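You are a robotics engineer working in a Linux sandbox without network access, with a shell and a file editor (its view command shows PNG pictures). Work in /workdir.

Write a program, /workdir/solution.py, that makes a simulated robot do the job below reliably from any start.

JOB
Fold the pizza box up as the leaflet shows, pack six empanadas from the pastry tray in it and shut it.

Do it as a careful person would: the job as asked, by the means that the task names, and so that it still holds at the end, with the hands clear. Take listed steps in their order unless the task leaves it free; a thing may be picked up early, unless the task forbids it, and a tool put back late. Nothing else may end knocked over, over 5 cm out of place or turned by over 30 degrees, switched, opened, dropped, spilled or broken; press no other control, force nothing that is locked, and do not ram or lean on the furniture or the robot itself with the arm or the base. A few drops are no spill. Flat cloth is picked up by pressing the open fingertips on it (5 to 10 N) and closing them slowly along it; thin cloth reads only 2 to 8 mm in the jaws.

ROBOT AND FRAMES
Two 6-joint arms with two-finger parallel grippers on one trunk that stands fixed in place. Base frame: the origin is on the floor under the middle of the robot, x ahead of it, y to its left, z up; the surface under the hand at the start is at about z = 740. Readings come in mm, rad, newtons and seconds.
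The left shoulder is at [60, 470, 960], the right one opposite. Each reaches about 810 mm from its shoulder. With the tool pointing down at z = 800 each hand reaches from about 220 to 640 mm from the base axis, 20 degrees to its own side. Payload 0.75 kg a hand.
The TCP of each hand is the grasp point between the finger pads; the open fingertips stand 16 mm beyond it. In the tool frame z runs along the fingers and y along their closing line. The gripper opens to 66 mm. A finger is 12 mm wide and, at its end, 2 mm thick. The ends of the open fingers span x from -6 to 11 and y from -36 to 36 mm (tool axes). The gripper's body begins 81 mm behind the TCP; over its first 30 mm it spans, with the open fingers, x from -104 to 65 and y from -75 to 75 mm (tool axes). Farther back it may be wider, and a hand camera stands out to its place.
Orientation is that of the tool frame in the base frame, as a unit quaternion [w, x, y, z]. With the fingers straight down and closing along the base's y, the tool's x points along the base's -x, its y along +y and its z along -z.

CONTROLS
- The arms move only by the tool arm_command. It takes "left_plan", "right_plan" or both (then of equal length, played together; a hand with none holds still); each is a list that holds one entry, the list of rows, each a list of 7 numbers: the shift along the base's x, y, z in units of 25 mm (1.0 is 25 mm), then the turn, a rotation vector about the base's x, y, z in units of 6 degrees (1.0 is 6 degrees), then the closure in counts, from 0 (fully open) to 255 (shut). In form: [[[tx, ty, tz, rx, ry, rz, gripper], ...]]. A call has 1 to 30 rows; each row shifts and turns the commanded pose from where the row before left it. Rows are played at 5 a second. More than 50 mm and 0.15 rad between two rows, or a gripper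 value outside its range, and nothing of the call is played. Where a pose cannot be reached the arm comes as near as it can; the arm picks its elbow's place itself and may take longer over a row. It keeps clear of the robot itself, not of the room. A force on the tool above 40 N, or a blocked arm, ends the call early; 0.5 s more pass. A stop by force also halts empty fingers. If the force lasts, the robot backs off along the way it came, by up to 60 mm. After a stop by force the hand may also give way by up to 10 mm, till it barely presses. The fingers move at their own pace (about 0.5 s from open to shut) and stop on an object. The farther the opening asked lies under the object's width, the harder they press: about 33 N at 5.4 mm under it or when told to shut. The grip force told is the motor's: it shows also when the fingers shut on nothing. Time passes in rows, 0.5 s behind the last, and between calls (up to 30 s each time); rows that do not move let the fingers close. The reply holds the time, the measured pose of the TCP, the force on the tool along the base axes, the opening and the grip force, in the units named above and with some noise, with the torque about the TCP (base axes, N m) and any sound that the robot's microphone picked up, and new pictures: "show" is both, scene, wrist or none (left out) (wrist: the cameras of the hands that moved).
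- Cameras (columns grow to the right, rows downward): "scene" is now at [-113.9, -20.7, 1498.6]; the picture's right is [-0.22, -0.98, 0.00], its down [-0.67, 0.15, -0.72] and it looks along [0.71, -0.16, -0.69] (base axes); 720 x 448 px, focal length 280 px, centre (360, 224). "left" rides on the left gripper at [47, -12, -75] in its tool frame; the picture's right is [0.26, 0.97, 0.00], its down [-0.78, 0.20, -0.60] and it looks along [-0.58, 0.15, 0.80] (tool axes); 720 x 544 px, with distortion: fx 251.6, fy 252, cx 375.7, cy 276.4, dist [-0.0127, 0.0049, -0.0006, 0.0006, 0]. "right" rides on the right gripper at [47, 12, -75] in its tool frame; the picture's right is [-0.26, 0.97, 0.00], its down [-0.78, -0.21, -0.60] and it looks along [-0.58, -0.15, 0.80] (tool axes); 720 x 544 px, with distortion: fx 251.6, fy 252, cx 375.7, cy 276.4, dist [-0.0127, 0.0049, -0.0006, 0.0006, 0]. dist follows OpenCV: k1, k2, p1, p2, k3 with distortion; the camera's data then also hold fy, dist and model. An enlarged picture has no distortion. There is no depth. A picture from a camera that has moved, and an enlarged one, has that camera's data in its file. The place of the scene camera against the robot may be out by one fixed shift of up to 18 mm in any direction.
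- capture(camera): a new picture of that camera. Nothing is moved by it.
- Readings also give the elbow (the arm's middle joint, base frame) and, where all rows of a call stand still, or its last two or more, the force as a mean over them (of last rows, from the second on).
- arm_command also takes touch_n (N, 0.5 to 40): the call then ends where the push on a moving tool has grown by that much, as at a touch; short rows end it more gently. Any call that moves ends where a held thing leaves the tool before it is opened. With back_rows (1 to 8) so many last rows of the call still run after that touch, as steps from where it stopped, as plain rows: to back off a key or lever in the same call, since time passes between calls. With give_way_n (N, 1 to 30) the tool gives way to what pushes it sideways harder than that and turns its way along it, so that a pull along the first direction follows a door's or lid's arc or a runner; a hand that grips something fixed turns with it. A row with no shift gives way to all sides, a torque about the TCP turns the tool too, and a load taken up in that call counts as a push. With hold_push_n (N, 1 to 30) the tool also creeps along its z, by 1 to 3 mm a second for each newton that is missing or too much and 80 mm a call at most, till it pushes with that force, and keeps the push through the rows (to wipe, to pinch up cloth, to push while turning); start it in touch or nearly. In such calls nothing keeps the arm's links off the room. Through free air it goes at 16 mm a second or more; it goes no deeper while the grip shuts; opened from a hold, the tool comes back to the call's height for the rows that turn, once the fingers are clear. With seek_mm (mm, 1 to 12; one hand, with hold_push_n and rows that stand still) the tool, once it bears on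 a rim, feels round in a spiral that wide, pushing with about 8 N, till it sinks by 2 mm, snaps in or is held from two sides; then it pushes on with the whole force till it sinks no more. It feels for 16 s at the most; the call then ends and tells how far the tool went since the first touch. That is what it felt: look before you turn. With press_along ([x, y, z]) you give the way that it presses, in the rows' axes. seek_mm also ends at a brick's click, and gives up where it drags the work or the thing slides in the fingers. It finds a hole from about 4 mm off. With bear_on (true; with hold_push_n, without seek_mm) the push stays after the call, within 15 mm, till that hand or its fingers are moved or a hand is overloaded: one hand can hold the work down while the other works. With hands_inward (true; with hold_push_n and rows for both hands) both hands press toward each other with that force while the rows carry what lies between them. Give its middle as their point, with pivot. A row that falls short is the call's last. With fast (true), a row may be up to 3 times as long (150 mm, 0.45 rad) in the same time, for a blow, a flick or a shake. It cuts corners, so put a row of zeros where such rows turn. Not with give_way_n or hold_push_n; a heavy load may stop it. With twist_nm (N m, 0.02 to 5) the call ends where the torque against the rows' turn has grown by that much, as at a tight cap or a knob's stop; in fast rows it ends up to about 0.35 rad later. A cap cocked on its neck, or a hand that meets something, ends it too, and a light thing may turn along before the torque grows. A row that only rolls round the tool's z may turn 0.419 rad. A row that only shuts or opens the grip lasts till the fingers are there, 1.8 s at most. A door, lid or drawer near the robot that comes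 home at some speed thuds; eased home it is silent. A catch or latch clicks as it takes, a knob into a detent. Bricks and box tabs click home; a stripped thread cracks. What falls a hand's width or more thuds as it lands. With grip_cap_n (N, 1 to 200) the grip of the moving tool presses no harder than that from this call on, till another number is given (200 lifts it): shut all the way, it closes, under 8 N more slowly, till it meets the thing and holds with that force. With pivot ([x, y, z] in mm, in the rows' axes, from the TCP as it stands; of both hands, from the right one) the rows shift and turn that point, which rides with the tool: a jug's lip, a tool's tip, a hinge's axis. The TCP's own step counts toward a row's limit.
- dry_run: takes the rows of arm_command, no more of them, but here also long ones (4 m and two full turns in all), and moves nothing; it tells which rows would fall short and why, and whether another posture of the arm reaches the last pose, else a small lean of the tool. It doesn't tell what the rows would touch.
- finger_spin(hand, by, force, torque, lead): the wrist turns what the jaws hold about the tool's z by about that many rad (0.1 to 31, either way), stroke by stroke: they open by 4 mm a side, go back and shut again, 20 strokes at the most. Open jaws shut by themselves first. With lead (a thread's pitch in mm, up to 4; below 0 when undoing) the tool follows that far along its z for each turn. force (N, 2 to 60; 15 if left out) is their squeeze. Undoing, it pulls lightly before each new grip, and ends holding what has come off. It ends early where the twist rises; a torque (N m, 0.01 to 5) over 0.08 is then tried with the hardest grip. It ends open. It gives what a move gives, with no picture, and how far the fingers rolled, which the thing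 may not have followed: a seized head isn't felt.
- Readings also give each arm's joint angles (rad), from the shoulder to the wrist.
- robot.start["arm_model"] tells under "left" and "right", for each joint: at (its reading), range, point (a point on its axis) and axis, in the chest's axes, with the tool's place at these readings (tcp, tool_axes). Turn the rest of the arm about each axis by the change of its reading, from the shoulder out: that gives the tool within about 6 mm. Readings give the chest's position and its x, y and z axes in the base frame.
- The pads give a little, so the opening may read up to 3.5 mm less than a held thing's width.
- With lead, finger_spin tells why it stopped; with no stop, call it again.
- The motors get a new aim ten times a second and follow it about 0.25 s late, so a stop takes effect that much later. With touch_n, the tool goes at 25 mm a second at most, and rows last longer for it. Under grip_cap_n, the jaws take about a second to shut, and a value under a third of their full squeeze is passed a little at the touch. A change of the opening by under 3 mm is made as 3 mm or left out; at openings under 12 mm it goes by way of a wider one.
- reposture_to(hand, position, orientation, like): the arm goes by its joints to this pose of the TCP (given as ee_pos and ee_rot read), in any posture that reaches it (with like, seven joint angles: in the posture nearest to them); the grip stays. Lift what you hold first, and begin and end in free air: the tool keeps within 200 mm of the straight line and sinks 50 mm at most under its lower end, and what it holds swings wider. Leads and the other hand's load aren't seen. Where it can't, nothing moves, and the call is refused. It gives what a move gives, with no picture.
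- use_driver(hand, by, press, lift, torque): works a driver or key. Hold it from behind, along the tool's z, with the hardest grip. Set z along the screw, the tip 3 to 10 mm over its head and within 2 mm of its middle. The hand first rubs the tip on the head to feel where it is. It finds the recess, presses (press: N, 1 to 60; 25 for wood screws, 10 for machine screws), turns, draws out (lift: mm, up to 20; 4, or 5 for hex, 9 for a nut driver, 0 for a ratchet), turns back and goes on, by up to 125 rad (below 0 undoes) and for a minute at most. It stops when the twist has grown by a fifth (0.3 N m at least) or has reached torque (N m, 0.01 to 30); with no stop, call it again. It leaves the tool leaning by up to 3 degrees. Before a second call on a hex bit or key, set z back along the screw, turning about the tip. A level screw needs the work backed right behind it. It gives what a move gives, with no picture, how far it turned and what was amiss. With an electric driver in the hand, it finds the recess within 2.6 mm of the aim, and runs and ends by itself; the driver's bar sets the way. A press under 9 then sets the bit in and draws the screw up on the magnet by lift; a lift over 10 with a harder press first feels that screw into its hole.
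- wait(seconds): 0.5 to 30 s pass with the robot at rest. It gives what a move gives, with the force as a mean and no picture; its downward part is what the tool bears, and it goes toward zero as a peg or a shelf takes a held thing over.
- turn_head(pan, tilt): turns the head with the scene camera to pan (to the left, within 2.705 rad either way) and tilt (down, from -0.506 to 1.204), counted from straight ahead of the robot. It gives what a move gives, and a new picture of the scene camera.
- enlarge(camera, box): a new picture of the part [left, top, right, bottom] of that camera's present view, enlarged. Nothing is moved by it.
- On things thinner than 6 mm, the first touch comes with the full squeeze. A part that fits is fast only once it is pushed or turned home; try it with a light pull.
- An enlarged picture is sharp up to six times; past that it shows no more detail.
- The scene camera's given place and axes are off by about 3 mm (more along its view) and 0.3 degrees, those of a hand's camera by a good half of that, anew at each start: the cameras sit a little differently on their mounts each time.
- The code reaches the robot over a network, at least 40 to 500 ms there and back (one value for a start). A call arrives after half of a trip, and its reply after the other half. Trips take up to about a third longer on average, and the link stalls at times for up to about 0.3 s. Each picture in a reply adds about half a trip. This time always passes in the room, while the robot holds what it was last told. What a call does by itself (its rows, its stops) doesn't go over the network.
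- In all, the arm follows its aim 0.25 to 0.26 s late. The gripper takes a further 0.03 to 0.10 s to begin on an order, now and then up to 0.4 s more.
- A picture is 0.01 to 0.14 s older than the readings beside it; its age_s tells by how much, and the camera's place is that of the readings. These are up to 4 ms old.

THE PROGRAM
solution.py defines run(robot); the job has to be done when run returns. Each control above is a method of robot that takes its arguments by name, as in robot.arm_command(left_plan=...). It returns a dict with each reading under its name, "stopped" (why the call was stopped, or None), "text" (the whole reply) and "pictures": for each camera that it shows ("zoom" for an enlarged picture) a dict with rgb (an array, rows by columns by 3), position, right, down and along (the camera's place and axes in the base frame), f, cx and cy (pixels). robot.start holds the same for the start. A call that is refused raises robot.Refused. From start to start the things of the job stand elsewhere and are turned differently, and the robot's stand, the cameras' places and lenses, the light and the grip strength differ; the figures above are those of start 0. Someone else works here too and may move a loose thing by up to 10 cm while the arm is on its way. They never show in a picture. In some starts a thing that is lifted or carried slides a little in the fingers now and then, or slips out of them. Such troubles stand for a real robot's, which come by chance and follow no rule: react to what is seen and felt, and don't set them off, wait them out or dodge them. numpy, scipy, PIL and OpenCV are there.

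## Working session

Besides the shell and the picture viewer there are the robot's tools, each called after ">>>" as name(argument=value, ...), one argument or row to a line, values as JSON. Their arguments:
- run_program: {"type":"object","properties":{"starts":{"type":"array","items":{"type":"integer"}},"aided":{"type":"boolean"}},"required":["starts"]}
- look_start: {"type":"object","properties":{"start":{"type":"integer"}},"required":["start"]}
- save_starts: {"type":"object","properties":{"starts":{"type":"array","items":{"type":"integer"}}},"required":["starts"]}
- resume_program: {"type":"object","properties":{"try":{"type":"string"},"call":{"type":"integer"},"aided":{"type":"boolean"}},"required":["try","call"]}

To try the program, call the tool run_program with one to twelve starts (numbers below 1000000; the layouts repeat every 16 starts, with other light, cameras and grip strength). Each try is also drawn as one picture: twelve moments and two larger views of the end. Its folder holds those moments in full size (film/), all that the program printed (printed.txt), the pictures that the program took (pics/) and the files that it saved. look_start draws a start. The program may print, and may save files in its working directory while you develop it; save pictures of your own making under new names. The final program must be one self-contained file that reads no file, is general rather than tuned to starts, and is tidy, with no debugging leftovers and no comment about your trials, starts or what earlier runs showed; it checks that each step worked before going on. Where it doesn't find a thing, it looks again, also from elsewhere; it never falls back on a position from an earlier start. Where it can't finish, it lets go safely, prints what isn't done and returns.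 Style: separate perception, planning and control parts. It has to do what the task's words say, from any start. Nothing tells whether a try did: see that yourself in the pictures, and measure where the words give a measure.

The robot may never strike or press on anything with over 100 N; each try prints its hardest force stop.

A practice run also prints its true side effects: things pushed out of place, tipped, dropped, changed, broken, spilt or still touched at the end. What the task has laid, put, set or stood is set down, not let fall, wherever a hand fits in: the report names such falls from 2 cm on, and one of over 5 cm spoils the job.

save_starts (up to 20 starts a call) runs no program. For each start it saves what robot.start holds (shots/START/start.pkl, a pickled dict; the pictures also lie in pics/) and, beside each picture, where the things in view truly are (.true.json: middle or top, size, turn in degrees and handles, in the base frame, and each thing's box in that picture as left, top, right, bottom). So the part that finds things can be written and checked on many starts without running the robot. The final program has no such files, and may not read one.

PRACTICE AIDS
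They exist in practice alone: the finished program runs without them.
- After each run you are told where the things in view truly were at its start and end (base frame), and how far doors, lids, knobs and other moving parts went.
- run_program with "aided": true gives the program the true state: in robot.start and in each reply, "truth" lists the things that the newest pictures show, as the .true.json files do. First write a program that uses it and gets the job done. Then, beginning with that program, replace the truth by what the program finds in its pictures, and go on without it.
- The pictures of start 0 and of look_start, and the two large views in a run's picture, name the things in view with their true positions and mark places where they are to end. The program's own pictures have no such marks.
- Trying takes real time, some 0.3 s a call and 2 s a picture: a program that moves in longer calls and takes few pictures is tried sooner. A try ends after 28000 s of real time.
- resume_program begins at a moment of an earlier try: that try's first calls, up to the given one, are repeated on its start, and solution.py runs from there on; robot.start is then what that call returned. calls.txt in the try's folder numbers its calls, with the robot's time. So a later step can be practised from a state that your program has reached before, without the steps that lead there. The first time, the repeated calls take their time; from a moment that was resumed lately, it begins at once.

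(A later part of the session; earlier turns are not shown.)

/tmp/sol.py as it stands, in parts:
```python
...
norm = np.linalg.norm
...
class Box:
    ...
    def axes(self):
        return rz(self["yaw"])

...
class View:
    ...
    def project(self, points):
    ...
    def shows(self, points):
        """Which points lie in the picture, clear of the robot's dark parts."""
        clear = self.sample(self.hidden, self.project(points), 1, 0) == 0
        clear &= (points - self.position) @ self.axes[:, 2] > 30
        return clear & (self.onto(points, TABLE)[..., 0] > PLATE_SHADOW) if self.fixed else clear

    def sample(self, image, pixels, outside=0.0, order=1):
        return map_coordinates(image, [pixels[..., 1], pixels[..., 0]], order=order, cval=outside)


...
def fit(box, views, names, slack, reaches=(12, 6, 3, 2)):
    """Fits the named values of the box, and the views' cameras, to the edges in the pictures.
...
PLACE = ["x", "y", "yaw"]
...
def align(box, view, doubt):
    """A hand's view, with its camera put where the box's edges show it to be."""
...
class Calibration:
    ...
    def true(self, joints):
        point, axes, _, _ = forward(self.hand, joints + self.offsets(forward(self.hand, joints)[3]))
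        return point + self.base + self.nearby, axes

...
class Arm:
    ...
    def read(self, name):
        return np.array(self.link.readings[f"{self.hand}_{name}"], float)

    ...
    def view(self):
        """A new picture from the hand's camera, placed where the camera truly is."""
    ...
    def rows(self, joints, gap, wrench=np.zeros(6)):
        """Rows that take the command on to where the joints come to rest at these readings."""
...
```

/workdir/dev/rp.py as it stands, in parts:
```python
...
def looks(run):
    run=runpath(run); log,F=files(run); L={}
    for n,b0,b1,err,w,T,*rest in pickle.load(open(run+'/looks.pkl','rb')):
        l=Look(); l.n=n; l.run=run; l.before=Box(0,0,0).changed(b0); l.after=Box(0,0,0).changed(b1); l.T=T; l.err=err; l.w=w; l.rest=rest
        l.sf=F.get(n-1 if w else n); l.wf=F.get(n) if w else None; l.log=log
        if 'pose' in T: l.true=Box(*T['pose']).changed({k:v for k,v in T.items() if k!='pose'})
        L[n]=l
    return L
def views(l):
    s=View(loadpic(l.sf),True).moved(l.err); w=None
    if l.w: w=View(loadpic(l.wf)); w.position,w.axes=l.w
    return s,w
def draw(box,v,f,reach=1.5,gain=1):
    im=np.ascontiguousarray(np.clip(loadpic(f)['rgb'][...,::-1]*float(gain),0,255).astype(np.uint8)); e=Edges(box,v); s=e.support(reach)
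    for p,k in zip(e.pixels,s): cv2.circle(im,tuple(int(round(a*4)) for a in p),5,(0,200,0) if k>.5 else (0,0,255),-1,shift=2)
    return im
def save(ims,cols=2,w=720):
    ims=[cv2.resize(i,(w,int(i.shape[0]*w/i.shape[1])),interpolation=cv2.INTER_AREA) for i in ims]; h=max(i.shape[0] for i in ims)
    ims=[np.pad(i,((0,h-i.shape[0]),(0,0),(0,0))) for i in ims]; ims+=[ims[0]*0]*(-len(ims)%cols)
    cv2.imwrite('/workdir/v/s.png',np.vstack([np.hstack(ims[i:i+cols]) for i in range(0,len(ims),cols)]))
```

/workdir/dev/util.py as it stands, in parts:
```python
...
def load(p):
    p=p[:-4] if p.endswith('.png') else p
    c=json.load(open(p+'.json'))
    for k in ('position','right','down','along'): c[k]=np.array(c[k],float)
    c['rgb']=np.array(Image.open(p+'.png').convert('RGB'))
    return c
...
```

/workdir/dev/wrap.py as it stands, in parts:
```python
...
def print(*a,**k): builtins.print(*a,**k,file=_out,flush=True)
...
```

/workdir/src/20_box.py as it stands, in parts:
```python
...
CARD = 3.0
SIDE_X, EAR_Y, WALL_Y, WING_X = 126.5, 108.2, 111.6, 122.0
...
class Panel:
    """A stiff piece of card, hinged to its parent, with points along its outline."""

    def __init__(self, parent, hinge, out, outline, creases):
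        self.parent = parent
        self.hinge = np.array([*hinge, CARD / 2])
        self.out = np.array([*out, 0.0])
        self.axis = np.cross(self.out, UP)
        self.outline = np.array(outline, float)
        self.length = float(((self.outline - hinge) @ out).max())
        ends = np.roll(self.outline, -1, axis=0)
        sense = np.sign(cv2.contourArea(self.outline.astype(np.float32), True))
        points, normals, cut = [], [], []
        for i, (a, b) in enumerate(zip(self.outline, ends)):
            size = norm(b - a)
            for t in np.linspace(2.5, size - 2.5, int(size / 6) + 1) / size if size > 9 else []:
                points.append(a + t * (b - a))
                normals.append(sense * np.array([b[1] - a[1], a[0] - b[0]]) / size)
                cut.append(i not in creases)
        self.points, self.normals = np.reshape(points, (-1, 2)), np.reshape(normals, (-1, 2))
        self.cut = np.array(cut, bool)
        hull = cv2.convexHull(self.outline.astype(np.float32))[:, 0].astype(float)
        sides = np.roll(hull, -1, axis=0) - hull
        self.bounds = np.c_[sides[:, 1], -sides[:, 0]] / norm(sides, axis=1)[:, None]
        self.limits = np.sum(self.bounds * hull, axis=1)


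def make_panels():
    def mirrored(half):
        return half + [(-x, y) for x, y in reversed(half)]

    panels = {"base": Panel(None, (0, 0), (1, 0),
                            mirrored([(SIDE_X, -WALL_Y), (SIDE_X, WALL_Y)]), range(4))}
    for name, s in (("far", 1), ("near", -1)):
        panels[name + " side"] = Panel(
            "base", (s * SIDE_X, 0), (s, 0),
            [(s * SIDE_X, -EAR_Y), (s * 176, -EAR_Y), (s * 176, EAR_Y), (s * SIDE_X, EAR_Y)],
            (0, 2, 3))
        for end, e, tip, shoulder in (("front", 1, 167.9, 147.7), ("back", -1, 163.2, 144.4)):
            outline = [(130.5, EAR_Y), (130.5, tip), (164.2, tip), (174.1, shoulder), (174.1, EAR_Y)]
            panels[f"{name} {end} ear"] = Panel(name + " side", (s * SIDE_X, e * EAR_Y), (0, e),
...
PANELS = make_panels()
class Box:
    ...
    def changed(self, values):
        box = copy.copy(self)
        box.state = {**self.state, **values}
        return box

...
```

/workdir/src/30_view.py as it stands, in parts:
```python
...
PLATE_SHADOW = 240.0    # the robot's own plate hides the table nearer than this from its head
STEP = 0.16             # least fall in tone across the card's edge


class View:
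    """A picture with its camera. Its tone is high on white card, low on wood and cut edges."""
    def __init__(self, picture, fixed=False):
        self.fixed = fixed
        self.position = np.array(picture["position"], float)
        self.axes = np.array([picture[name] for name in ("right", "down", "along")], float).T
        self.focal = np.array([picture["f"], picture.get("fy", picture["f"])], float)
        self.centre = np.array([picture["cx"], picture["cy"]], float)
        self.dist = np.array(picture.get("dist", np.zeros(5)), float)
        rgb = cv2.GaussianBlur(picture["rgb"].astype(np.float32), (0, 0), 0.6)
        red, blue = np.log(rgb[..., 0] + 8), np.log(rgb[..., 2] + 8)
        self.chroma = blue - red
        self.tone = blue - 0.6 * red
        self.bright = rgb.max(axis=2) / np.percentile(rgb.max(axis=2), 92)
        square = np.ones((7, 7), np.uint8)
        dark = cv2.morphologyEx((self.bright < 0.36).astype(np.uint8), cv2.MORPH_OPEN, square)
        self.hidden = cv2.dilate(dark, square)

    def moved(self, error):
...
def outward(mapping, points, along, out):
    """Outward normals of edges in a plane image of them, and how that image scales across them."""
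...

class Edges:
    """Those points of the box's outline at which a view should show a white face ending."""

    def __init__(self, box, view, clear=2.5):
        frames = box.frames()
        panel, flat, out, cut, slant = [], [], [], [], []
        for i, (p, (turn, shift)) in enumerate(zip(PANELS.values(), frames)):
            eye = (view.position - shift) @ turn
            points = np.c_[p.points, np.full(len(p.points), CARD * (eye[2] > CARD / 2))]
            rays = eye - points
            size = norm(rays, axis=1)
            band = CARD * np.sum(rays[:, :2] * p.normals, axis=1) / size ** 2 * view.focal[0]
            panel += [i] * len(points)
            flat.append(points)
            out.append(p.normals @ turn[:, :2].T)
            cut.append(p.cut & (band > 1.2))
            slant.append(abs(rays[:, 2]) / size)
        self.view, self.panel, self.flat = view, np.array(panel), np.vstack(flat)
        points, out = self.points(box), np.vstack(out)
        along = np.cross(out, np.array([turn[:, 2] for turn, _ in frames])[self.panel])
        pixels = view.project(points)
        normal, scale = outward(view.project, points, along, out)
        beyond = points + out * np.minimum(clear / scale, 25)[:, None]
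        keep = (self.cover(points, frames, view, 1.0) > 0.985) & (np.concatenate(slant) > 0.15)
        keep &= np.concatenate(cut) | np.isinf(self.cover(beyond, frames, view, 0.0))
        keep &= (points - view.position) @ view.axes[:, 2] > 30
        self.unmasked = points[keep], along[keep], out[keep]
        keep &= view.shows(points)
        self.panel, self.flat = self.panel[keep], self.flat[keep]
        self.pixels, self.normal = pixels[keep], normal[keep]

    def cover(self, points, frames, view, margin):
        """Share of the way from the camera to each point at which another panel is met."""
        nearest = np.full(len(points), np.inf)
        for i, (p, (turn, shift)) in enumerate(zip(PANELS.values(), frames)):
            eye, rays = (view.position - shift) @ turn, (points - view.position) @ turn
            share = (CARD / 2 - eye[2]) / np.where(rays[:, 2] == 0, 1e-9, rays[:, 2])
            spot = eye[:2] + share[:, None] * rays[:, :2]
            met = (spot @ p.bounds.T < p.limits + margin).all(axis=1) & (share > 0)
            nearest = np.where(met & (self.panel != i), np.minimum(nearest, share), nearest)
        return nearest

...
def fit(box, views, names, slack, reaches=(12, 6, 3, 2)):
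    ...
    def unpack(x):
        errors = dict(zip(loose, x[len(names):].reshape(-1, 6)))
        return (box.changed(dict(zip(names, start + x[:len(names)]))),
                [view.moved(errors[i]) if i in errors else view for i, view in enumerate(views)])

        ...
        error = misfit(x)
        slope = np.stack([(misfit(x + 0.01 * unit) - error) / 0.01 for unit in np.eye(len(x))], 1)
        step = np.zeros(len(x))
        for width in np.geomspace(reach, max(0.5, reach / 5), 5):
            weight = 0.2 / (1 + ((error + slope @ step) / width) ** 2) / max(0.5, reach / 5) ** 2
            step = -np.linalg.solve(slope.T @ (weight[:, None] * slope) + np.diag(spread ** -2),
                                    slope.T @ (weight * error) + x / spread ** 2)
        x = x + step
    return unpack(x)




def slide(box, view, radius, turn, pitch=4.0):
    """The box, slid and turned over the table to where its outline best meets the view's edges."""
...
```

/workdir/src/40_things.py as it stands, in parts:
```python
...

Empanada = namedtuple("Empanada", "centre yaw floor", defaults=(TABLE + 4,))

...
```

View /workdir/v/s.png

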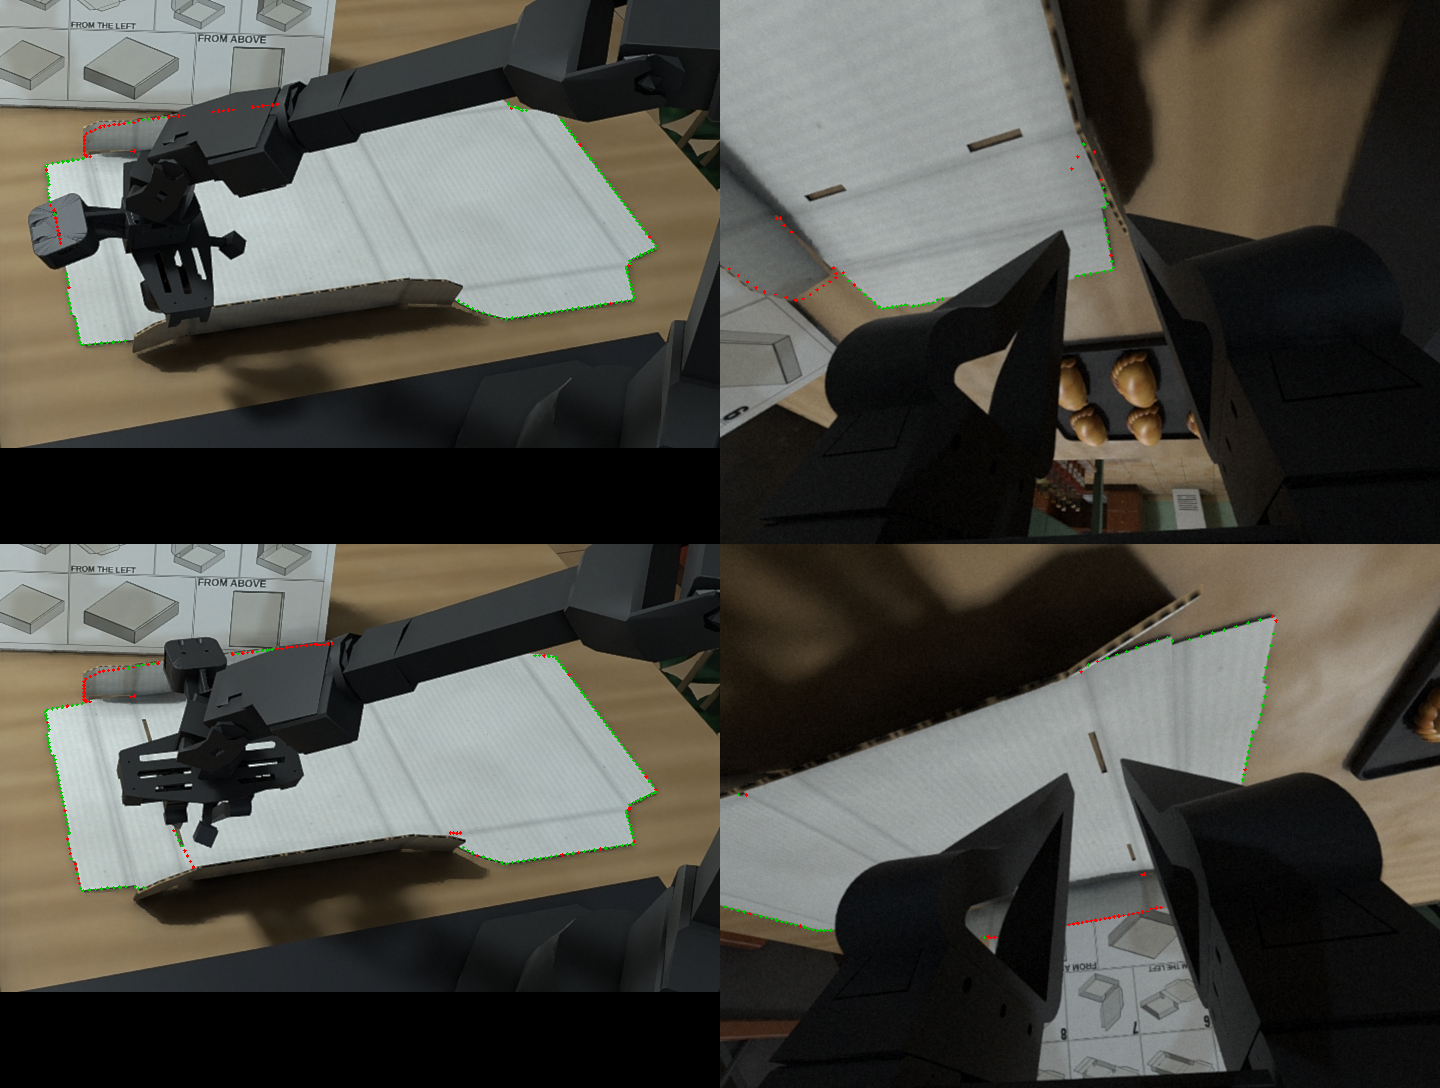

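```bash
cd /workdir; cat > /tmp/a.py <<'E'
import sys; sys.path.insert(0,'/workdir/dev')
from rp import *
log=pickle.load(open('/workdir/runs/057_start9/log.pkl','rb'))
for j in list(range(69,128))+list(range(180,262)):
    n,k,r,P=log[j]
    if n!='arm_command': continue
    R=Rotation.from_quat(np.roll(r['right_ee_rot'],-1)).as_matrix(); rows=np.array(k['right_plan'][0])
    if r['right_ee_pos'][2]>790: print(); continue
    print(j+1,len(rows),np.array(r['right_ee_pos']),'lean',np.degrees(np.arcsin(R[:2,2])),'F',np.array(r['right_force']),'gap',r['right_finger_gap'],'ask',round(66*(1-rows[-1,6]/255),1),'f',r['right_finger_force'],k.get('grip_cap_n',''),'STOP' if r['stopped'] else '')
E
python3 /tmp/a.py | grep -v '^$'; cat dev/sk.py | head -120
```

```text
72 4 [ 516.1 -280.7  771. ] lean [-1.   0.2] F [0.3 0.5 2.3] gap 65.8 ask 66.0 f 0.1  
73 6 [ 515.9 -281.8  757. ] lean [-0.9  0.1] F [-2.1 -0.8  7. ] gap 65.3 ask 66.0 f 0.2  
74 8 [ 514.4 -281.8  757.1] lean [-0.4 -0.2] F [ 6.2  1.5 17.6] gap 59.1 ask 56.0 f 9.3 12 
75 3 [ 514.7 -281.8  756.8] lean [-0.9 -0.4] F [-0.5 -0.5 16.3] gap 58.6 ask 53.4 f 10.2  
76 13 [ 479.9 -276.7  768.4] lean [42.9 -0.4] F [ 5.2  2.  17.3] gap 48.1 ask 50.7 f 0.1  
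78 13 [ 513.6 -280.1  772. ] lean [12.1 -0.2] F [-5.2 -2.8  1.9] gap 65.9 ask 66.0 f 0.0  
84 4 [ 514.9 -283.4  774.1] lean [-1.  -0.2] F [1.2 0.7 2.8] gap 65.9 ask 66.0 f 0.0  
85 6 [ 514.1 -283.9  756.8] lean [-0.6 -0. ] F [-2.2 -2.8  8.2] gap 65.5 ask 66.0 f 0.0  
86 8 [ 512.8 -283.8  757.3] lean [-0.2  0.2] F [10.3  3.1 20.3] gap 59.8 ask 56.0 f 12.2 16 
87 13 [ 478.2 -278.8  769.9] lean [43.5  0.1] F [ 5.6  1.1 19.4] gap 52.2 ask 52.1 f 0.1  
89 13 [ 508.1 -280.4  771.4] lean [12. -0.] F [-5.3 -2.8  1.2] gap 65.7 ask 66.0 f 0.1  
95 4 [ 514.3 -282.8  771.6] lean [-0.9  0.1] F [1.4 0.2 2.3] gap 65.7 ask 66.0 f 0.0  
96 6 [ 513.9 -282.9  757. ] lean [-0.7  0.1] F [-1.9 -1.9  7.3] gap 65.3 ask 66.0 f 0.0  
97 8 [ 513.2 -283.2  756.7] lean [-0.6  0.1] F [ 9.6  2.2 19.6] gap 60.1 ask 56.0 f 12.5 20 
98 13 [ 477.9 -279.5  769.1] lean [43.3 -0.2] F [ 7.8  1.6 16.8] gap 50.2 ask 52.1 f 0.0  
100 13 [ 509.  -281.9  772.5] lean [11.9  0.1] F [-5.1 -2.3  1.5] gap 66.0 ask 66.0 f 0.2  
106 4 [ 505.7 -284.6  771.4] lean [-1.3 -0.2] F [1.5 0.7 2.2] gap 66.0 ask 66.0 f 0.0  
107 6 [ 506.2 -284.5  757.2] lean [-1. -0.] F [ 0.  -0.4  4.8] gap 65.8 ask 66.0 f 0.0  
108 8 [ 506.3 -285.   756.8] lean [-0.7  0.2] F [ 9.2  4.3 16. ] gap 57.3 ask 56.0 f 4.8 20 
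109 3 [ 506.2 -285.2  756.9] lean [-0.8  0.1] F [-2.4  0.1 16.2] gap 53.4 ask 51.3 f 6.5  
110 13 [ 472.1 -280.8  767.7] lean [43.   0.3] F [ 3.8  0.6 16.1] gap 47.1 ask 49.3 f 0.1  
112 13 [ 506.4 -282.8  773.4] lean [11.9  0.5] F [-5.6 -3.1  1. ] gap 65.3 ask 66.0 f 0.0  
118 4 [ 497.8 -284.8  770.5] lean [0.6 0. ] F [0.1 0.1 1.1] gap 65.3 ask 66.0 f 0.0  
119 6 [ 498.7 -284.7  758.3] lean [1.3 0.2] F [ 0.4 -0.3  7.8] gap 65.5 ask 66.0 f 0.7  
120 8 [ 495.3 -284.6  758.3] lean [1.6 0.2] F [ 7.7  3.3 17.5] gap 59.1 ask 56.0 f 8.6 12 
121 13 [ 460.4 -282.6  768.4] lean [43.5  0.1] F [ 8.   2.9 16.2] gap 48.5 ask 48.9 f 0.0  
123 13 [ 493.3 -284.8  772.3] lean [12.2 -0.1] F [-5.2 -2.9  1.9] gap 66.0 ask 66.0 f 0.0  
182 4 [ 277.8 -320.8  772.6] lean [4.3 1.1] F [0.9 1.3 3.1] gap 65.9 ask 66.0 f 0.0  
183 6 [ 277.7 -323.5  757.5] lean [4.3 1. ] F [-4.5 -3.1 23.7] gap 66.0 ask 66.0 f 0.8  
184 8 [ 277.6 -323.8  757.4] lean [4.2 0.8] F [-4.4  5.1 20.3] gap 60.0 ask 56.0 f 12.4 12 
185 3 [ 277.3 -323.7  757.4] lean [4.3 1. ] F [ 5.8  3.7 21.2] gap 59.6 ask 52.6 f 11.8  
186 13 [ 299.3 -327.2  767.6] lean [-42.9  -0.8] F [-3.6  0.6 19.3] gap 48.1 ask 50.2 f 0.1  
188 13 [ 280.9 -326.7  771.6] lean [-8.2  0.3] F [ 4.2  1.9 -2.3] gap 66.0 ask 66.0 f 0.0  
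194 4 [ 277.1 -323.5  771.7] lean [4.4 0.6] F [2.5 1.1 3. ] gap 66.0 ask 66.0 f 0.0  
195 6 [ 276.8 -322.6  757.7] lean [4.7 1.2] F [-1.6 -1.  18.2] gap 66.0 ask 66.0 f 0.0  
196 8 [ 275.5 -323.6  757.8] lean [4.  0.9] F [-3.8  4.  19.9] gap 60.3 ask 56.0 f 12.2 16 
197 3 [ 274.8 -323.5  757.7] lean [4.1 1. ] F [ 4.9  3.9 17.4] gap 58.5 ask 51.6 f 15.2  
198 13 [ 294.4 -327.5  767.7] lean [-43.2  -0.7] F [-6.7  0.8 16. ] gap 48.5 ask 49.7 f 0.0  
200 13 [ 276.7 -326.2  772.3] lean [-8.4  0.5] F [ 3.8  1.4 -2.1] gap 65.9 ask 66.0 f 0.0  
206 4 [ 275.  -324.1  771.8] lean [4.5 0.5] F [1.7 0.3 2. ] gap 65.9 ask 66.0 f 0.1  
207 6 [ 274.2 -322.5  757.5] lean [4.2 1.1] F [-3.1 -0.8 18.5] gap 66.0 ask 66.0 f 0.2  
208 8 [ 273.  -322.9  757.8] lean [3.7 0.9] F [-4.3  2.  23.4] gap 60.3 ask 56.0 f 12.6 20 
209 3 [ 271.  -323.2  757.9] lean [3.9 0.8] F [-2.6 -1.5  9.5] gap 51.3 ask 51.3 f 0.1  STOP
215 4 [ 276.2 -324.6  773.1] lean [4.7 1. ] F [1.4 0.3 2.2] gap 66.0 ask 66.0 f 0.1  
216 6 [ 275.  -325.1  757.5] lean [4.2 0.9] F [-8.2 -4.2 23.8] gap 64.9 ask 66.0 f 0.1  
217 1 [ 273.8 -326.1  767.5] lean [3.7 0.6] F [-1.2 -0.6 -3.9] gap 66.0 ask 66.0 f 0.0  
218 6 [ 275.8 -326.5  757.6] lean [3.9 0.8] F [-13.1  -7.5  30.2] gap 64.6 ask 66.0 f 0.1  
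219 8 [ 277.3 -325.9  757.5] lean [3.8 0.8] F [-7.2 -1.3 29.6] gap 59.4 ask 56.0 f 9.3 20 
220 3 [ 277.3 -325.7  757.5] lean [3.8 0.7] F [-0.1 -1.1 26.9] gap 59.3 ask 53.1 f 18.0  
221 13 [ 298.4 -329.   767.4] lean [-43.7  -0.7] F [-8.5 -2.  21.9] gap 48.0 ask 50.5 f 0.1  
223 13 [ 281.3 -326.3  769.6] lean [-8.7  0.5] F [ 4.5  1.3 -2.9] gap 65.5 ask 66.0 f 0.1  
229 4 [ 278.4 -321.8  771.2] lean [4.7 1. ] F [1.5 1.6 2.4] gap 65.5 ask 66.0 f 0.1  
230 6 [ 277.9 -323.1  757.7] lean [4.1 1. ] F [-4.7 -1.7 18. ] gap 64.7 ask 66.0 f 0.0  
231 8 [ 277.6 -324.   757.5] lean [3.8 0.8] F [-6.1  3.6 19.8] gap 59.3 ask 56.0 f 12.2 20 
232 3 [ 276.3 -324.2  757.9] lean [3.8 0.7] F [ 2.4  4.2 16.9] gap 52.4 ask 51.4 f 3.3  
233 13 [ 296.2 -328.2  767.3] lean [-44.   -0.6] F [-8.7  1.1 15.6] gap 47.1 ask 49.2 f 0.0  
235 13 [ 279.9 -326.8  772.3] lean [-8.5  0.2] F [ 4.1  1.9 -3.9] gap 65.5 ask 66.0 f 0.0  
241 4 [ 278.5 -323.4  773.8] lean [4.7 1.1] F [1.6 1.1 2.7] gap 65.5 ask 66.0 f 0.0  
242 6 [ 278.1 -325.8  757.6] lean [4.  1.1] F [-9.6 -4.1 24.8] gap 64.2 ask 66.0 f 0.0  
243 1 [ 278.  -326.4  767.8] lean [3.5 0.7] F [-1.3  0.  -3.6] gap 65.5 ask 66.0 f 0.1  
244 6 [ 280.7 -326.4  757.5] lean [4.2 0.8] F [-10.2  -7.2  27.8] gap 64.1 ask 66.0 f 0.0  
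245 8 [ 281.6 -326.2  757.6] lean [3.9 0.8] F [-8.3 -2.3 27.5] gap 61.3 ask 56.0 f 15.8 20 
246 13 [ 301.5 -329.8  767.8] lean [-44.5  -0.8] F [-11.7  -1.4  23.4] gap 49.3 ask 51.5 f 0.1  
248 13 [ 288.5 -327.1  769.7] lean [-8.8  0.1] F [ 3.9  2.2 -3.2] gap 66.0 ask 66.0 f 0.0  
254 4 [ 287.7 -323.5  773.7] lean [2.6 0.5] F [1.7 2.3 3.1] gap 66.0 ask 66.0 f 0.0  
255 6 [ 288.  -323.7  758.2] lean [2.7 0.6] F [-5.9 -3.  19.5] gap 65.1 ask 66.0 f 0.0  
256 8 [ 288.4 -323.8  758.3] lean [2.4 0.5] F [-3.4  0.6 19.8] gap 60.4 ask 56.0 f 12.1 20 
257 3 [ 287.7 -323.8  758.2] lean [2.3 0.6] F [ 2.3  1.6 25.8] gap 58.5 ask 53.0 f 12.8  
258 13 [ 306.3 -327.7  768.5] lean [-43.5   0.3] F [-1.4  0.1  0.2] gap 48.0 ask 49.5 f 0.1  STOP
TABLE=740.
def now(S,name):
    a=[t['now'] for t in S.r['truth'] if t['name']=='pizza box '+name]
    if not a: a=[t['now'] for t in S.call('capture',camera='right')['truth'] if t['name']=='pizza box '+name]
    return a[0] if a else S.T[name]['now']
def ckpt(S,A,tag,**more):
    d={k:v for k,v in A.__dict__.items() if k!='S'}
    pickle.dump((d,more),open(f'ck_{tag}.pkl','wb')); print('CKPT',tag,'t',S.r['time_s'],'calls',len(S.log)); S.save()
def restore(robot,path):
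    S=H(robot); A=Arm(S,'right',np.zeros(13)); d,more=pickle.load(open(path,'rb')); A.__dict__.update(d); return S,A,more
class Site:
    """hinge at the origin, the flap lies toward -x"""
    def __init__(s,S,A,P,ang,L,sA):
        s.S,s.A,s.P,s.ang,s.L,s.sA=S,A,P,ang,L,sA; s.z=3.; s.find()
    def find(s):
        org,yaw=truebox(s.S); B=rz(rad(yaw)); s.org=org+B@[*s.P,0]; s.B=B@rz(rad(s.ang))
    def tool(s,x,z,roll,gap,N=0,ask=None):
        R=s.B@ry(rad(roll))@rz(rad(-90*s.sA))@DOWN
        d=R@[0,s.sA*gap/2,16]; F=np.array([0,0,-N*1.])
        return s.org+s.B@[x,0,s.z+z]-d,R,gap if ask is None else ask,np.r_[F,np.cross(d,F)/1000]
    def tips(s): return [s.B.T@(t-s.org) for t in s.A.tips()][::-s.sA]
    def rep(s,n):
        t=s.tips(); r=s.S.r
        print(f" {n} A {t[0][0]:.1f},{t[0][2]-s.z:.1f} r {deg(np.arctan2(t[1][2]-t[0][2],t[0][0]-t[1][0])):.1f} g {r['right_finger_gap']} n {r['right_finger_force']} F",(s.B.T@r['right_force']).round()[[0,2]],'q5',int(deg(s.A.q[4])),s.S.angles().split('box')[0],end='|')
    def span(s,a,phi,roll):
        p,f=rad(roll),rad(phi); return a*np.cos(p)-1.5*np.sin(p)+s.L*np.cos(f-p)+1.5*np.sin(f-p)
    def rolled(s,a,phi0,roll0,roll):
        c=s.L*np.sin(rad(phi0-roll0))+a*(np.sin(rad(roll))-np.sin(rad(roll0)))
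        return roll+deg(np.arcsin(min(c/s.L,.985)))
    def at(s,a,f,r,N,over):
        if f-r<=90: g=s.span(a,f,r); return s.tool(a,0,r,g,N,max(0,g-over))
        th=rad(f-r); d=a*np.sin(rad(r))/np.sin(th); g=a*np.cos(rad(r))+d*np.cos(th)+.5
        p,R,k,W=s.tool(a,0,r,g,N*np.interp(f,[135,160],[1,.6]),max(0,g-over))
        F=np.array([0,0,.25/d*1000*np.cos(rad(f))]); arm=R@[0,-s.sA*g/2,16]
        return p,R,k,W+np.r_[F,np.cross(arm,F)/1000]
    def land(s,a,r0,g0,first=False,up=75):
        A=s.A; tool=s.tool
        if first: A.travel(*tool(a,up,r0,g0)[:3])
        else: A.go([tool(a,up,r0,g0)],hold=0)
        A.go([tool(a,14,r0,g0)],free=True)
        for k in range(3):
            A.go([tool(a,4,r0,g0),tool(a,-3,r0,g0)],step=4,hold=1); t=s.tips()[0]; e=t[0]-a
            print(f' land {e:.1f},{t[2]-s.z:.1f} F{s.S.r["right_force"][2]:.0f}',end='')
            s.z=t[2] if t[2]>s.z-2.5 else t[2]-1
            if abs(e)<2: break
            A.bias=(A.bias[0]+s.B@[e,0,0]*.8,A.bias[1]); A.go([tool(a,14,r0,g0)],hold=0)
    def stroke(s,phi0,target,cap,N=21,rmax=45,amax=42,first=False,wait=0,up=75):
        A=s.A; tool=s.tool; r0=-2.8 if phi0<8 else -1; f0=min(phi0,88)
        a=min(amax,62-s.span(0,f0,r0)); g0=min(66,s.span(a,f0,r0)+(4 if phi0<30 else 6))
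        s.land(a,r0,g0,first,up); r1=rmax
        while r1>20 and s.rolled(a,f0,r0,r1)>target: r1-=1
        A.go([tool(a,0,r0,g0,N),s.at(a,f0,r0,N,6 if phi0<50 else 2)],hold=4,grip_cap_n=cap); print(f' a={a:.0f}',end=''); s.rep('shut'); end=0
        if not s.S.r['stopped']:
            e=s.tips()[0][0]-a
            if e<-2.5:
                a+=e; A.bias=(A.bias[0],A.bias[1]); A.go([s.at(a,f0,r0,N,6 if phi0<50 else 2)],hold=2); s.rep('again')
            rs=np.linspace(r0,r1,13)[1:]; ph=np.array([s.rolled(a,f0,r0,r) for r in rs])
            if ph[-1]-r1>52: ph+=(min(target,r1+90)-ph[-1])*np.linspace(0,1,12)**3
            way=[s.at(a,f,r,N,np.interp(r,[15,45],[8,4]) if f-r<65 else 3) for r,f in zip(rs,ph)]; end=ph[-1]
            if end>=r1+89 and a>28 and target>end: way+=[s.at(a,f,r1,N,3) for f in np.linspace(end,target,4)[1:]]; end=target
            A.go(way,hold=1); print(f' aim {end:.0f}',end=''); s.rep('roll')
        if not s.S.r['stopped']:
            pause(s.S,wait if end>=target-1 else 1.5)
            rb=r1-(20 if end<100 else 35); fb=max(end-25,0) if end<50 else end*.55; g1=min(66,s.span(a,fb,rb)+10)
            A.go([s.at(a,min(end,r1+90),r1,N,2),s.at(a,fb,rb,N,0),tool(a,0,rb,g1,N*.6),tool(a,0,rb,g1),tool(a,8,rb,g1),tool(a,8,min(rb,10),min(66,g1+8))],hold=0)
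        A.go([tool(a,up,0,66)],grip_cap_n=200,show='wrist')
def chord(S,name): return now(S,name)+(.877*now(S,'inner wall') if name=='wall top' else now(S,'wall top') if name=='inner wall' else 0)
def fold(S,A,name,P,ang,L,sA,cap,goal,target,a0=None,**k):
    s=Site(S,A,P,ang,L,sA); print('---',name); phi=chord(S,name)
    for i in range(7):
        if phi>goal: break
        s.stroke(phi,target,cap,first=i==0,**(dict(k,amax=a0) if a0 and phi<9 else k)); phi=chord(S,name); o=s.org; s.find(); print(' SET',phi,'shift',(s.B.T@(s.org-o))[:2].round())
def drag(S,A,goal,yaw1,tol=8,pts=((0,80),(0,-290))):
    for i in range(5):
        org,yaw=truebox(S); print('drag',org[:2].round(),round(yaw,1))
        P=[(org+rz(rad(yaw))@[*p,0],np.r_[goal,740]+rz(rad(yaw1))@[*p,0]) for p in pts]
        a,b=max(P,key=lambda ab:np.linalg.norm(ab[0]-ab[1]))
        if np.linalg.norm(a-b)<tol: return
        R=rz(rad(90))@DOWN; R=ry(rad(6))@R
        def tool(p,z,N=0): return p+[0,0,z]-R@[0,0,16],R,0,np.r_[0,0,-N,0,0,0]
        A.travel(*tool(a,80)[:3]); A.go([tool(a,14)],free=True); A.go([tool(a,1),tool(a,3,6)],step=5,hold=0)
        b=b+(b-a)*.05+(b-a)/np.linalg.norm(b-a)*2
        A.go([tool(b,3,6),tool(b,3),tool(b,80)],step=10,turn=.04)
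def ear(S,A,name,sx,sy,over,flip,N=4,wait=5):
    org,yaw=truebox(S); B=rz(rad(yaw))@ry(rad(sx*(90-now(S,name.split()[0]+' side')))); Hh=org+rz(rad(yaw))@[126.5*sx,108.2*sy,1.5]; print('---',name)
    def tool(th,z,gap,N=0):
        Q=B@rz(rad(th*sx*sy)); return Hh+Q@[0,34*sy,z+16],Q@rz(rad(90*flip))@DOWN,gap,np.r_[0,0,-N,0,0,0]
    A.travel(*tool(0,75,26)[:3]); A.go([tool(0,60,26)],free=True); A.go([tool(0,22,26)],free=True)
    A.go([tool(0,22,0)],hold=3,grip_cap_n=15); print(S.angles())
    A.go([tool(t,22,0,N) for t in np.linspace(0,over,16)],turn=.14); print(S.angles(),S.r['right_force'])
    S.call('wait',seconds=wait)
    A.go([tool(t,22,0) for t in np.linspace(over,over*.6,6)]+[tool(over*.6,22,22)],turn=.14,hold=1,grip_cap_n=200); A.go([tool(over*.6,75,22)],show='wrist'); print(S.angles())
def rejoin(robot,path):
    S,A,m=restore(robot,path); h=A.h
    A.q=A.q_read(); A.cmd=fk(h,A.q-SAG*gravity(h,A.q)); A.goal=A.true(); A.bias=(np.zeros(3),np.eye(3)); A.gap=S.r[h+'_finger_gap']; A.W=np.zeros(6); A.load=np.zeros(6)
    return S,A,m
def pause(S,t):
    while t>0: S.call('wait',seconds=max(.5,min(t,30))); t-=30
def u2(a): return np.array([-np.cos(rad(a)),np.sin(rad(a))])
def allang(S):
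    r=S.call('capture',camera='scene'); d={t['name'].replace('pizza box ',''):t for t in r['truth']}
    ab=lambda n:''.join(w[0] for w in n.split())
    return ' '.join(f"{ab(n)}={t['now']:.0f}" for n,t in sorted(d.items()) if 'now' in t and abs(t['now'])>.9)+' box %.0f,%.0f,%.0f y%.0f t%s'%(*d['pizza box']['centre'],d['pizza box']['yaw']%360-180,d['pizza box']['tilt'])
def srep(s,n):
    t=s.tips(); r=s.S.r
    print(n,'A',t[0][[0,2]].round(1),'B',t[1][[0,2]].round(1),'g',r['right_finger_gap'],'n',r['right_finger_force'],'F',(s.B.T@r['right_force']).round()[[0,2]],allang(s.S))
def apex(th): return np.array([0,1.5])+49.3*u2(th)
def raise_front(S,A,dbg=True):
    s=Site(S,A,(0,111.6),-90,52,-1); s.z=0; th0=now(S,'front wall'); ps0=chord(S,'wall top')
    def st(th,ps,gap,N=0,a=20,ask=None):
        o=th+ps; P=apex(th)+a*u2(o)+gap/2*u2(o+90); return s.tool(P[0],P[1],o-90,gap,N,ask)
    A.travel(*st(th0,ps0,22,a=100)[:3]); A.go([st(th0,ps0,22,a=66)],free=True); A.go([st(th0,ps0,22)],free=True,show='wrist'); srep(s,'in')
    A.go([st(th0,ps0,3,ask=0)],hold=4,grip_cap_n=30); srep(s,'grip')
    for th,ps,N in ((20,max(ps0,50),2),(45,60,2),(68,68,4),(80,64,12),(92,55,16)):
        A.go([st(th,ps,3,N,ask=0)],step=6,show='wrist'); srep(s,(th,ps))
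    pause(S,8); srep(s,'held')
    A.go([st(75,55,3,4,ask=0),st(52,46,3,0,ask=0),st(52,46,22)],grip_cap_n=200); A.go([st(52,46,22,a=80)],show='wrist'); srep(s,'out')
def lock_front(S,A):
    s=Site(S,A,(0,111.6),-90,52,-1); s.z=0; th0=now(S,'front wall'); ps0=chord(S,'wall top')
    def st(th,top,inn,roll,gap,N,dx=0,lift=0,a=37):
```

```bash
cd /workdir; cat > /tmp/a.py <<'E'
import sys; sys.path.insert(0,'/workdir/dev')
from rp import *
L=looks('057_start3'); ims=[]
for n in list(L)[:6]:
    l=L[n]; s,w=views(l); b=l.after
    w2=align(b,w,6 if n==13 else 3); ims+=[draw(b,w2,l.wf)]
save(ims,3,520)
E
python3 /tmp/a.py
```

```text
(no output)
```

View /workdir/v/s.png

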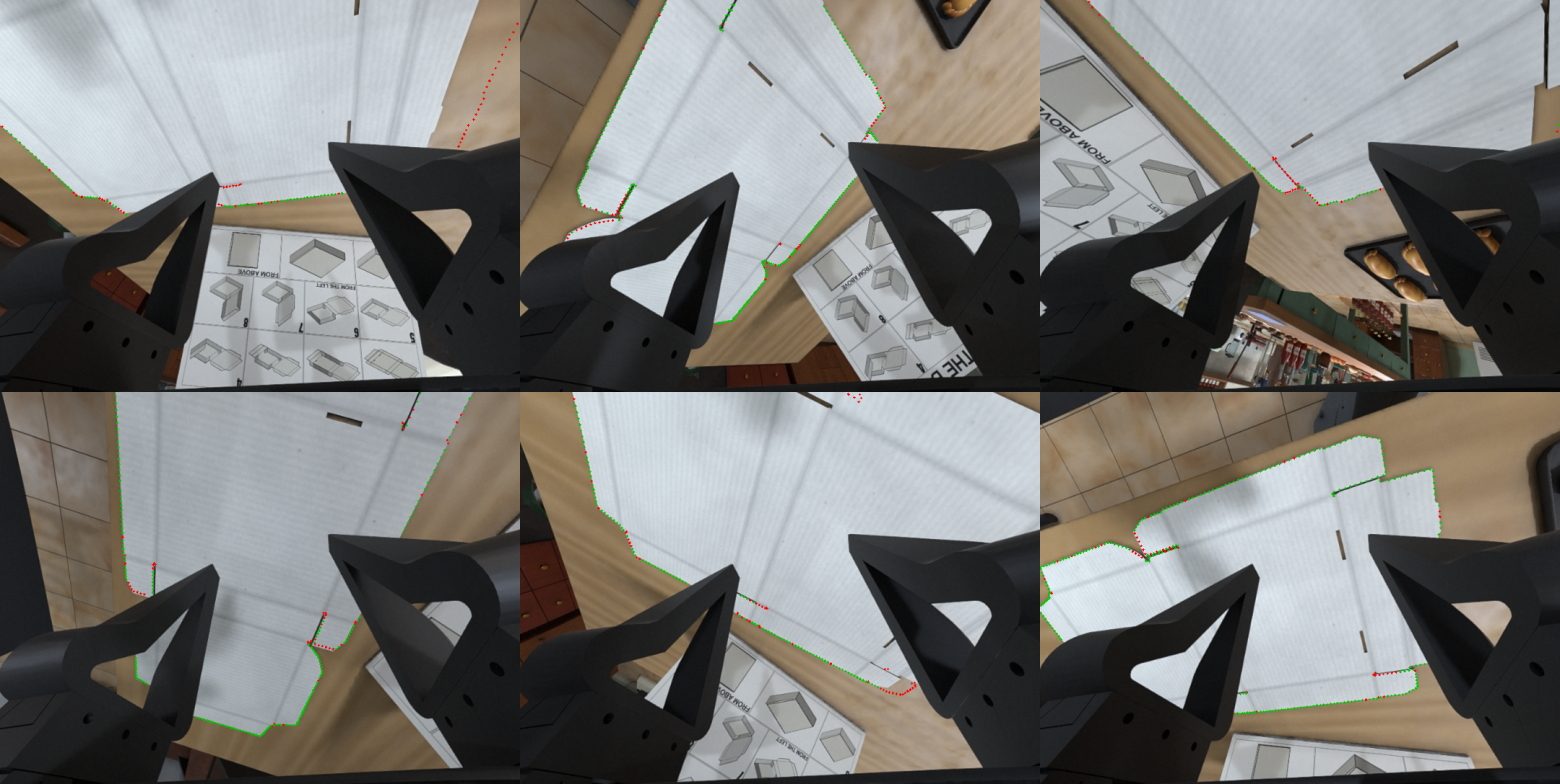

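```bash
cd /workdir; cat > /tmp/a.py <<'E'
import sys; sys.path.insert(0,'/workdir/dev')
from rp import *
L=looks('057_start9'); ims=[]
for n in (13,16,19,22,25,28):
    l=L[n]; s,w=views(l); b=l.after
    w2=align(b,w,6); w2=fit(b,[w2],[],[(3,1)],(4,2,2))[1][0]
    X,Y=np.meshgrid(np.arange(-110,110,.25),np.arange(85,125,.25)); P=b.origin+np.stack([X,Y,0*X+3],-1)@b.axes.T
    t=w2.sample(w2.tone,w2.project(P)); ims.append(np.clip((t-1)*200,0,255).astype(np.uint8))
    m=(t<np.median(t)-.3)&w2.shows(P); nl,lab,st,_=cv2.connectedComponentsWithStats(m.astype(np.uint8))
    print(n,[(x*.25-110,(x+w)*.25-110,y*.25+85,(y+h)*.25+85) for x,y,w,h,a in st[1:].tolist() if 1500<a<6000])
cv2.imwrite('v/s.png',np.vstack(ims))
E
python3 /tmp/a.py
```

```text
13 [(53.0, 84.75, 104.0, 107.5)]
16 [(-88.25, -52.5, 102.75, 106.75), (52.0, 86.75, 103.0, 106.5)]
19 [(-88.5, -51.75, 102.25, 106.5), (52.75, 88.0, 102.5, 106.0)]
22 []
25 []
28 [(52.0, 87.25, 102.75, 106.5)]
```

```bash
cd /workdir; python3 - <<'E'
import re
s=open('src/20_box.py').read()
s=s.replace('''    def __init__(self, parent, hinge, out, outline, creases):''','''    def __init__(self, parent, hinge, out, outline, creases, holes=()):''')
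a=s.index("        ends = np.roll(self.outline, -1, axis=0)"); b=s.index("        self.points, self.normals =")
s=s[:a]+'''        points, normals, cut = [], [], []
        for k, ring in enumerate(np.array(ring, float) for ring in (outline, *holes)):
            sense = np.sign(cv2.contourArea(ring.astype(np.float32), True)) * (-1 if k else 1)
            for i, (a, b) in enumerate(zip(ring, np.roll(ring, -1, axis=0))):
                size = norm(b - a)
                for t in np.linspace(2.5, size - 2.5, int(size / 6) + 1) if size > 9 else []:
                    points.append(a + t * (b - a) / size)
                    normals.append(sense * np.array([b[1] - a[1], a[0] - b[0]]) / size)
                    cut.append(k > 0 or i not in creases)
'''+s[b:]
s=s.replace('''    panels = {"base": Panel(None, (0, 0), (1, 0),
                            mirrored([(SIDE_X, -WALL_Y), (SIDE_X, WALL_Y)]), range(4))}''','''    slots = [[(s * 52, 102.7), (s * 88, 102.7), (s * 88, 106.5), (s * 52, 106.5)] for s in (1, -1)]
    panels = {"base": Panel(None, (0, 0), (1, 0),
                            mirrored([(SIDE_X, -WALL_Y), (SIDE_X, WALL_Y)]), range(4), slots)}''')
open('src/20_box.py','w').write(s)
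s=open('src/30_view.py').read()
a=s.index('class Edges:'); b=s.index('    def cover(self')
s=s[:a]+'''class Edges:
    """The points at which a view should show white card ending: against the table, or at
    either rim of one of its brown cut edges."""

    def __init__(self, box, view, clear=2.5):
        frames = box.frames()
        parts = []
        for i, (p, (turn, shift)) in enumerate(zip(PANELS.values(), frames)):
            rays = (view.position - shift) @ turn - np.c_[p.points, np.full(len(p.cut), CARD / 2)]
            size, facing = norm(rays, axis=1), np.sign(rays[:, 2:])
            width = CARD * np.sum(rays[:, :2] * p.normals, axis=1) / size ** 2 * view.focal[0]
            band, face = p.cut & (width > 1.2), abs(rays[:, 2]) / size > 0.15
            out, across = p.normals @ turn[:, :2].T, facing * turn[:, 2]
            near, far = (np.c_[p.points, CARD / 2 * (1 + side * facing)] for side in (1, -1))
            for flat, way, chosen, behind in (
                    (near, out, face & ~band, -1), (near, -across, face & band, 0),
                    (near, -across, band & ~face, 1), (far, across, band, 1)):
                parts.append(np.c_[np.tile([i, behind], (len(flat), 1)), flat, way,
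                                   np.cross(out, turn[:, 2])][chosen])
        parts = np.vstack(parts)
        self.view, self.panel, behind = view, parts[:, 0].astype(int), parts[:, 1]
        self.flat, out, along = np.hsplit(parts[:, 2:], 3)
        points = self.points(box)
        normal, scale = outward(view.project, points, along, out)
        beside = points - out * (behind * np.minimum(clear / scale, 25))[:, None]
        backed = np.isfinite(self.cover(beside, frames, view, 0.0))
        keep = (self.cover(points, frames, view, 1.0) > 0.985) & (backed * behind >= 0)
        keep &= (backed | (behind <= 0)) & ((points - view.position) @ view.axes[:, 2] > 30)
        self.unmasked = tuple(part[keep & (behind <= 0)] for part in (points, along, out))
        keep &= view.shows(points)
        self.panel, self.flat = self.panel[keep], self.flat[keep]
        self.pixels, self.normal = view.project(points[keep]), normal[keep]

'''+s[b:]
s=s.replace('''        dark = cv2.morphologyEx((self.bright < 0.36).astype(np.uint8), cv2.MORPH_OPEN, square)
        self.hidden = cv2.dilate(dark, square)
''','''        white = np.median(self.chroma[(self.bright > 0.8) & (self.chroma > WARM)].tolist() or [0])
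        grey = (self.bright < DARK) & (cv2.blur(self.chroma, (3, 3)) > white - 0.13)
        robot = cv2.morphologyEx(grey.astype(np.uint8), cv2.MORPH_OPEN, square)
        self.hidden = cv2.dilate(robot, square)
''')
s=s.replace('''STEP = 0.16             # least fall in tone across the card's edge
''','''STEP = 0.16             # least fall in tone across the card's edge
WARM = -0.24            # chroma under which a pixel is wood or pastry, not card, tray or robot
DARK = 0.4              # brightness under which a grey patch is the robot, not card
''')
s=s.replace("    return unpack(x)\n\n\n\n\n","    return unpack(x)\n\n\n")
open('src/30_view.py','w').write(s)
s=open('src/40_things.py').read()
s=s[s.index('Empanada = '):]
open('src/40_things.py','w').write(s)
E
cat > /tmp/a.py <<'E'
import sys; sys.path.insert(0,'/workdir/dev')
from rp import *
L=looks('057_start9'); ims=[]
for n in (310,319,413):
    l=L[n]; s,w=views(l); b=l.true.changed({k:l.after[k] for k in PLACE})
    w2=align(b,w,1)
    for v,f in ((s,l.sf),(w2,l.wf)):
        im=draw(b,v,f); im[v.hidden>0]=im[v.hidden>0]//2+np.array([80,0,0],np.uint8); ims.append(im)
save(ims)
E
python3 /tmp/a.py
```

```text
(no output)
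```

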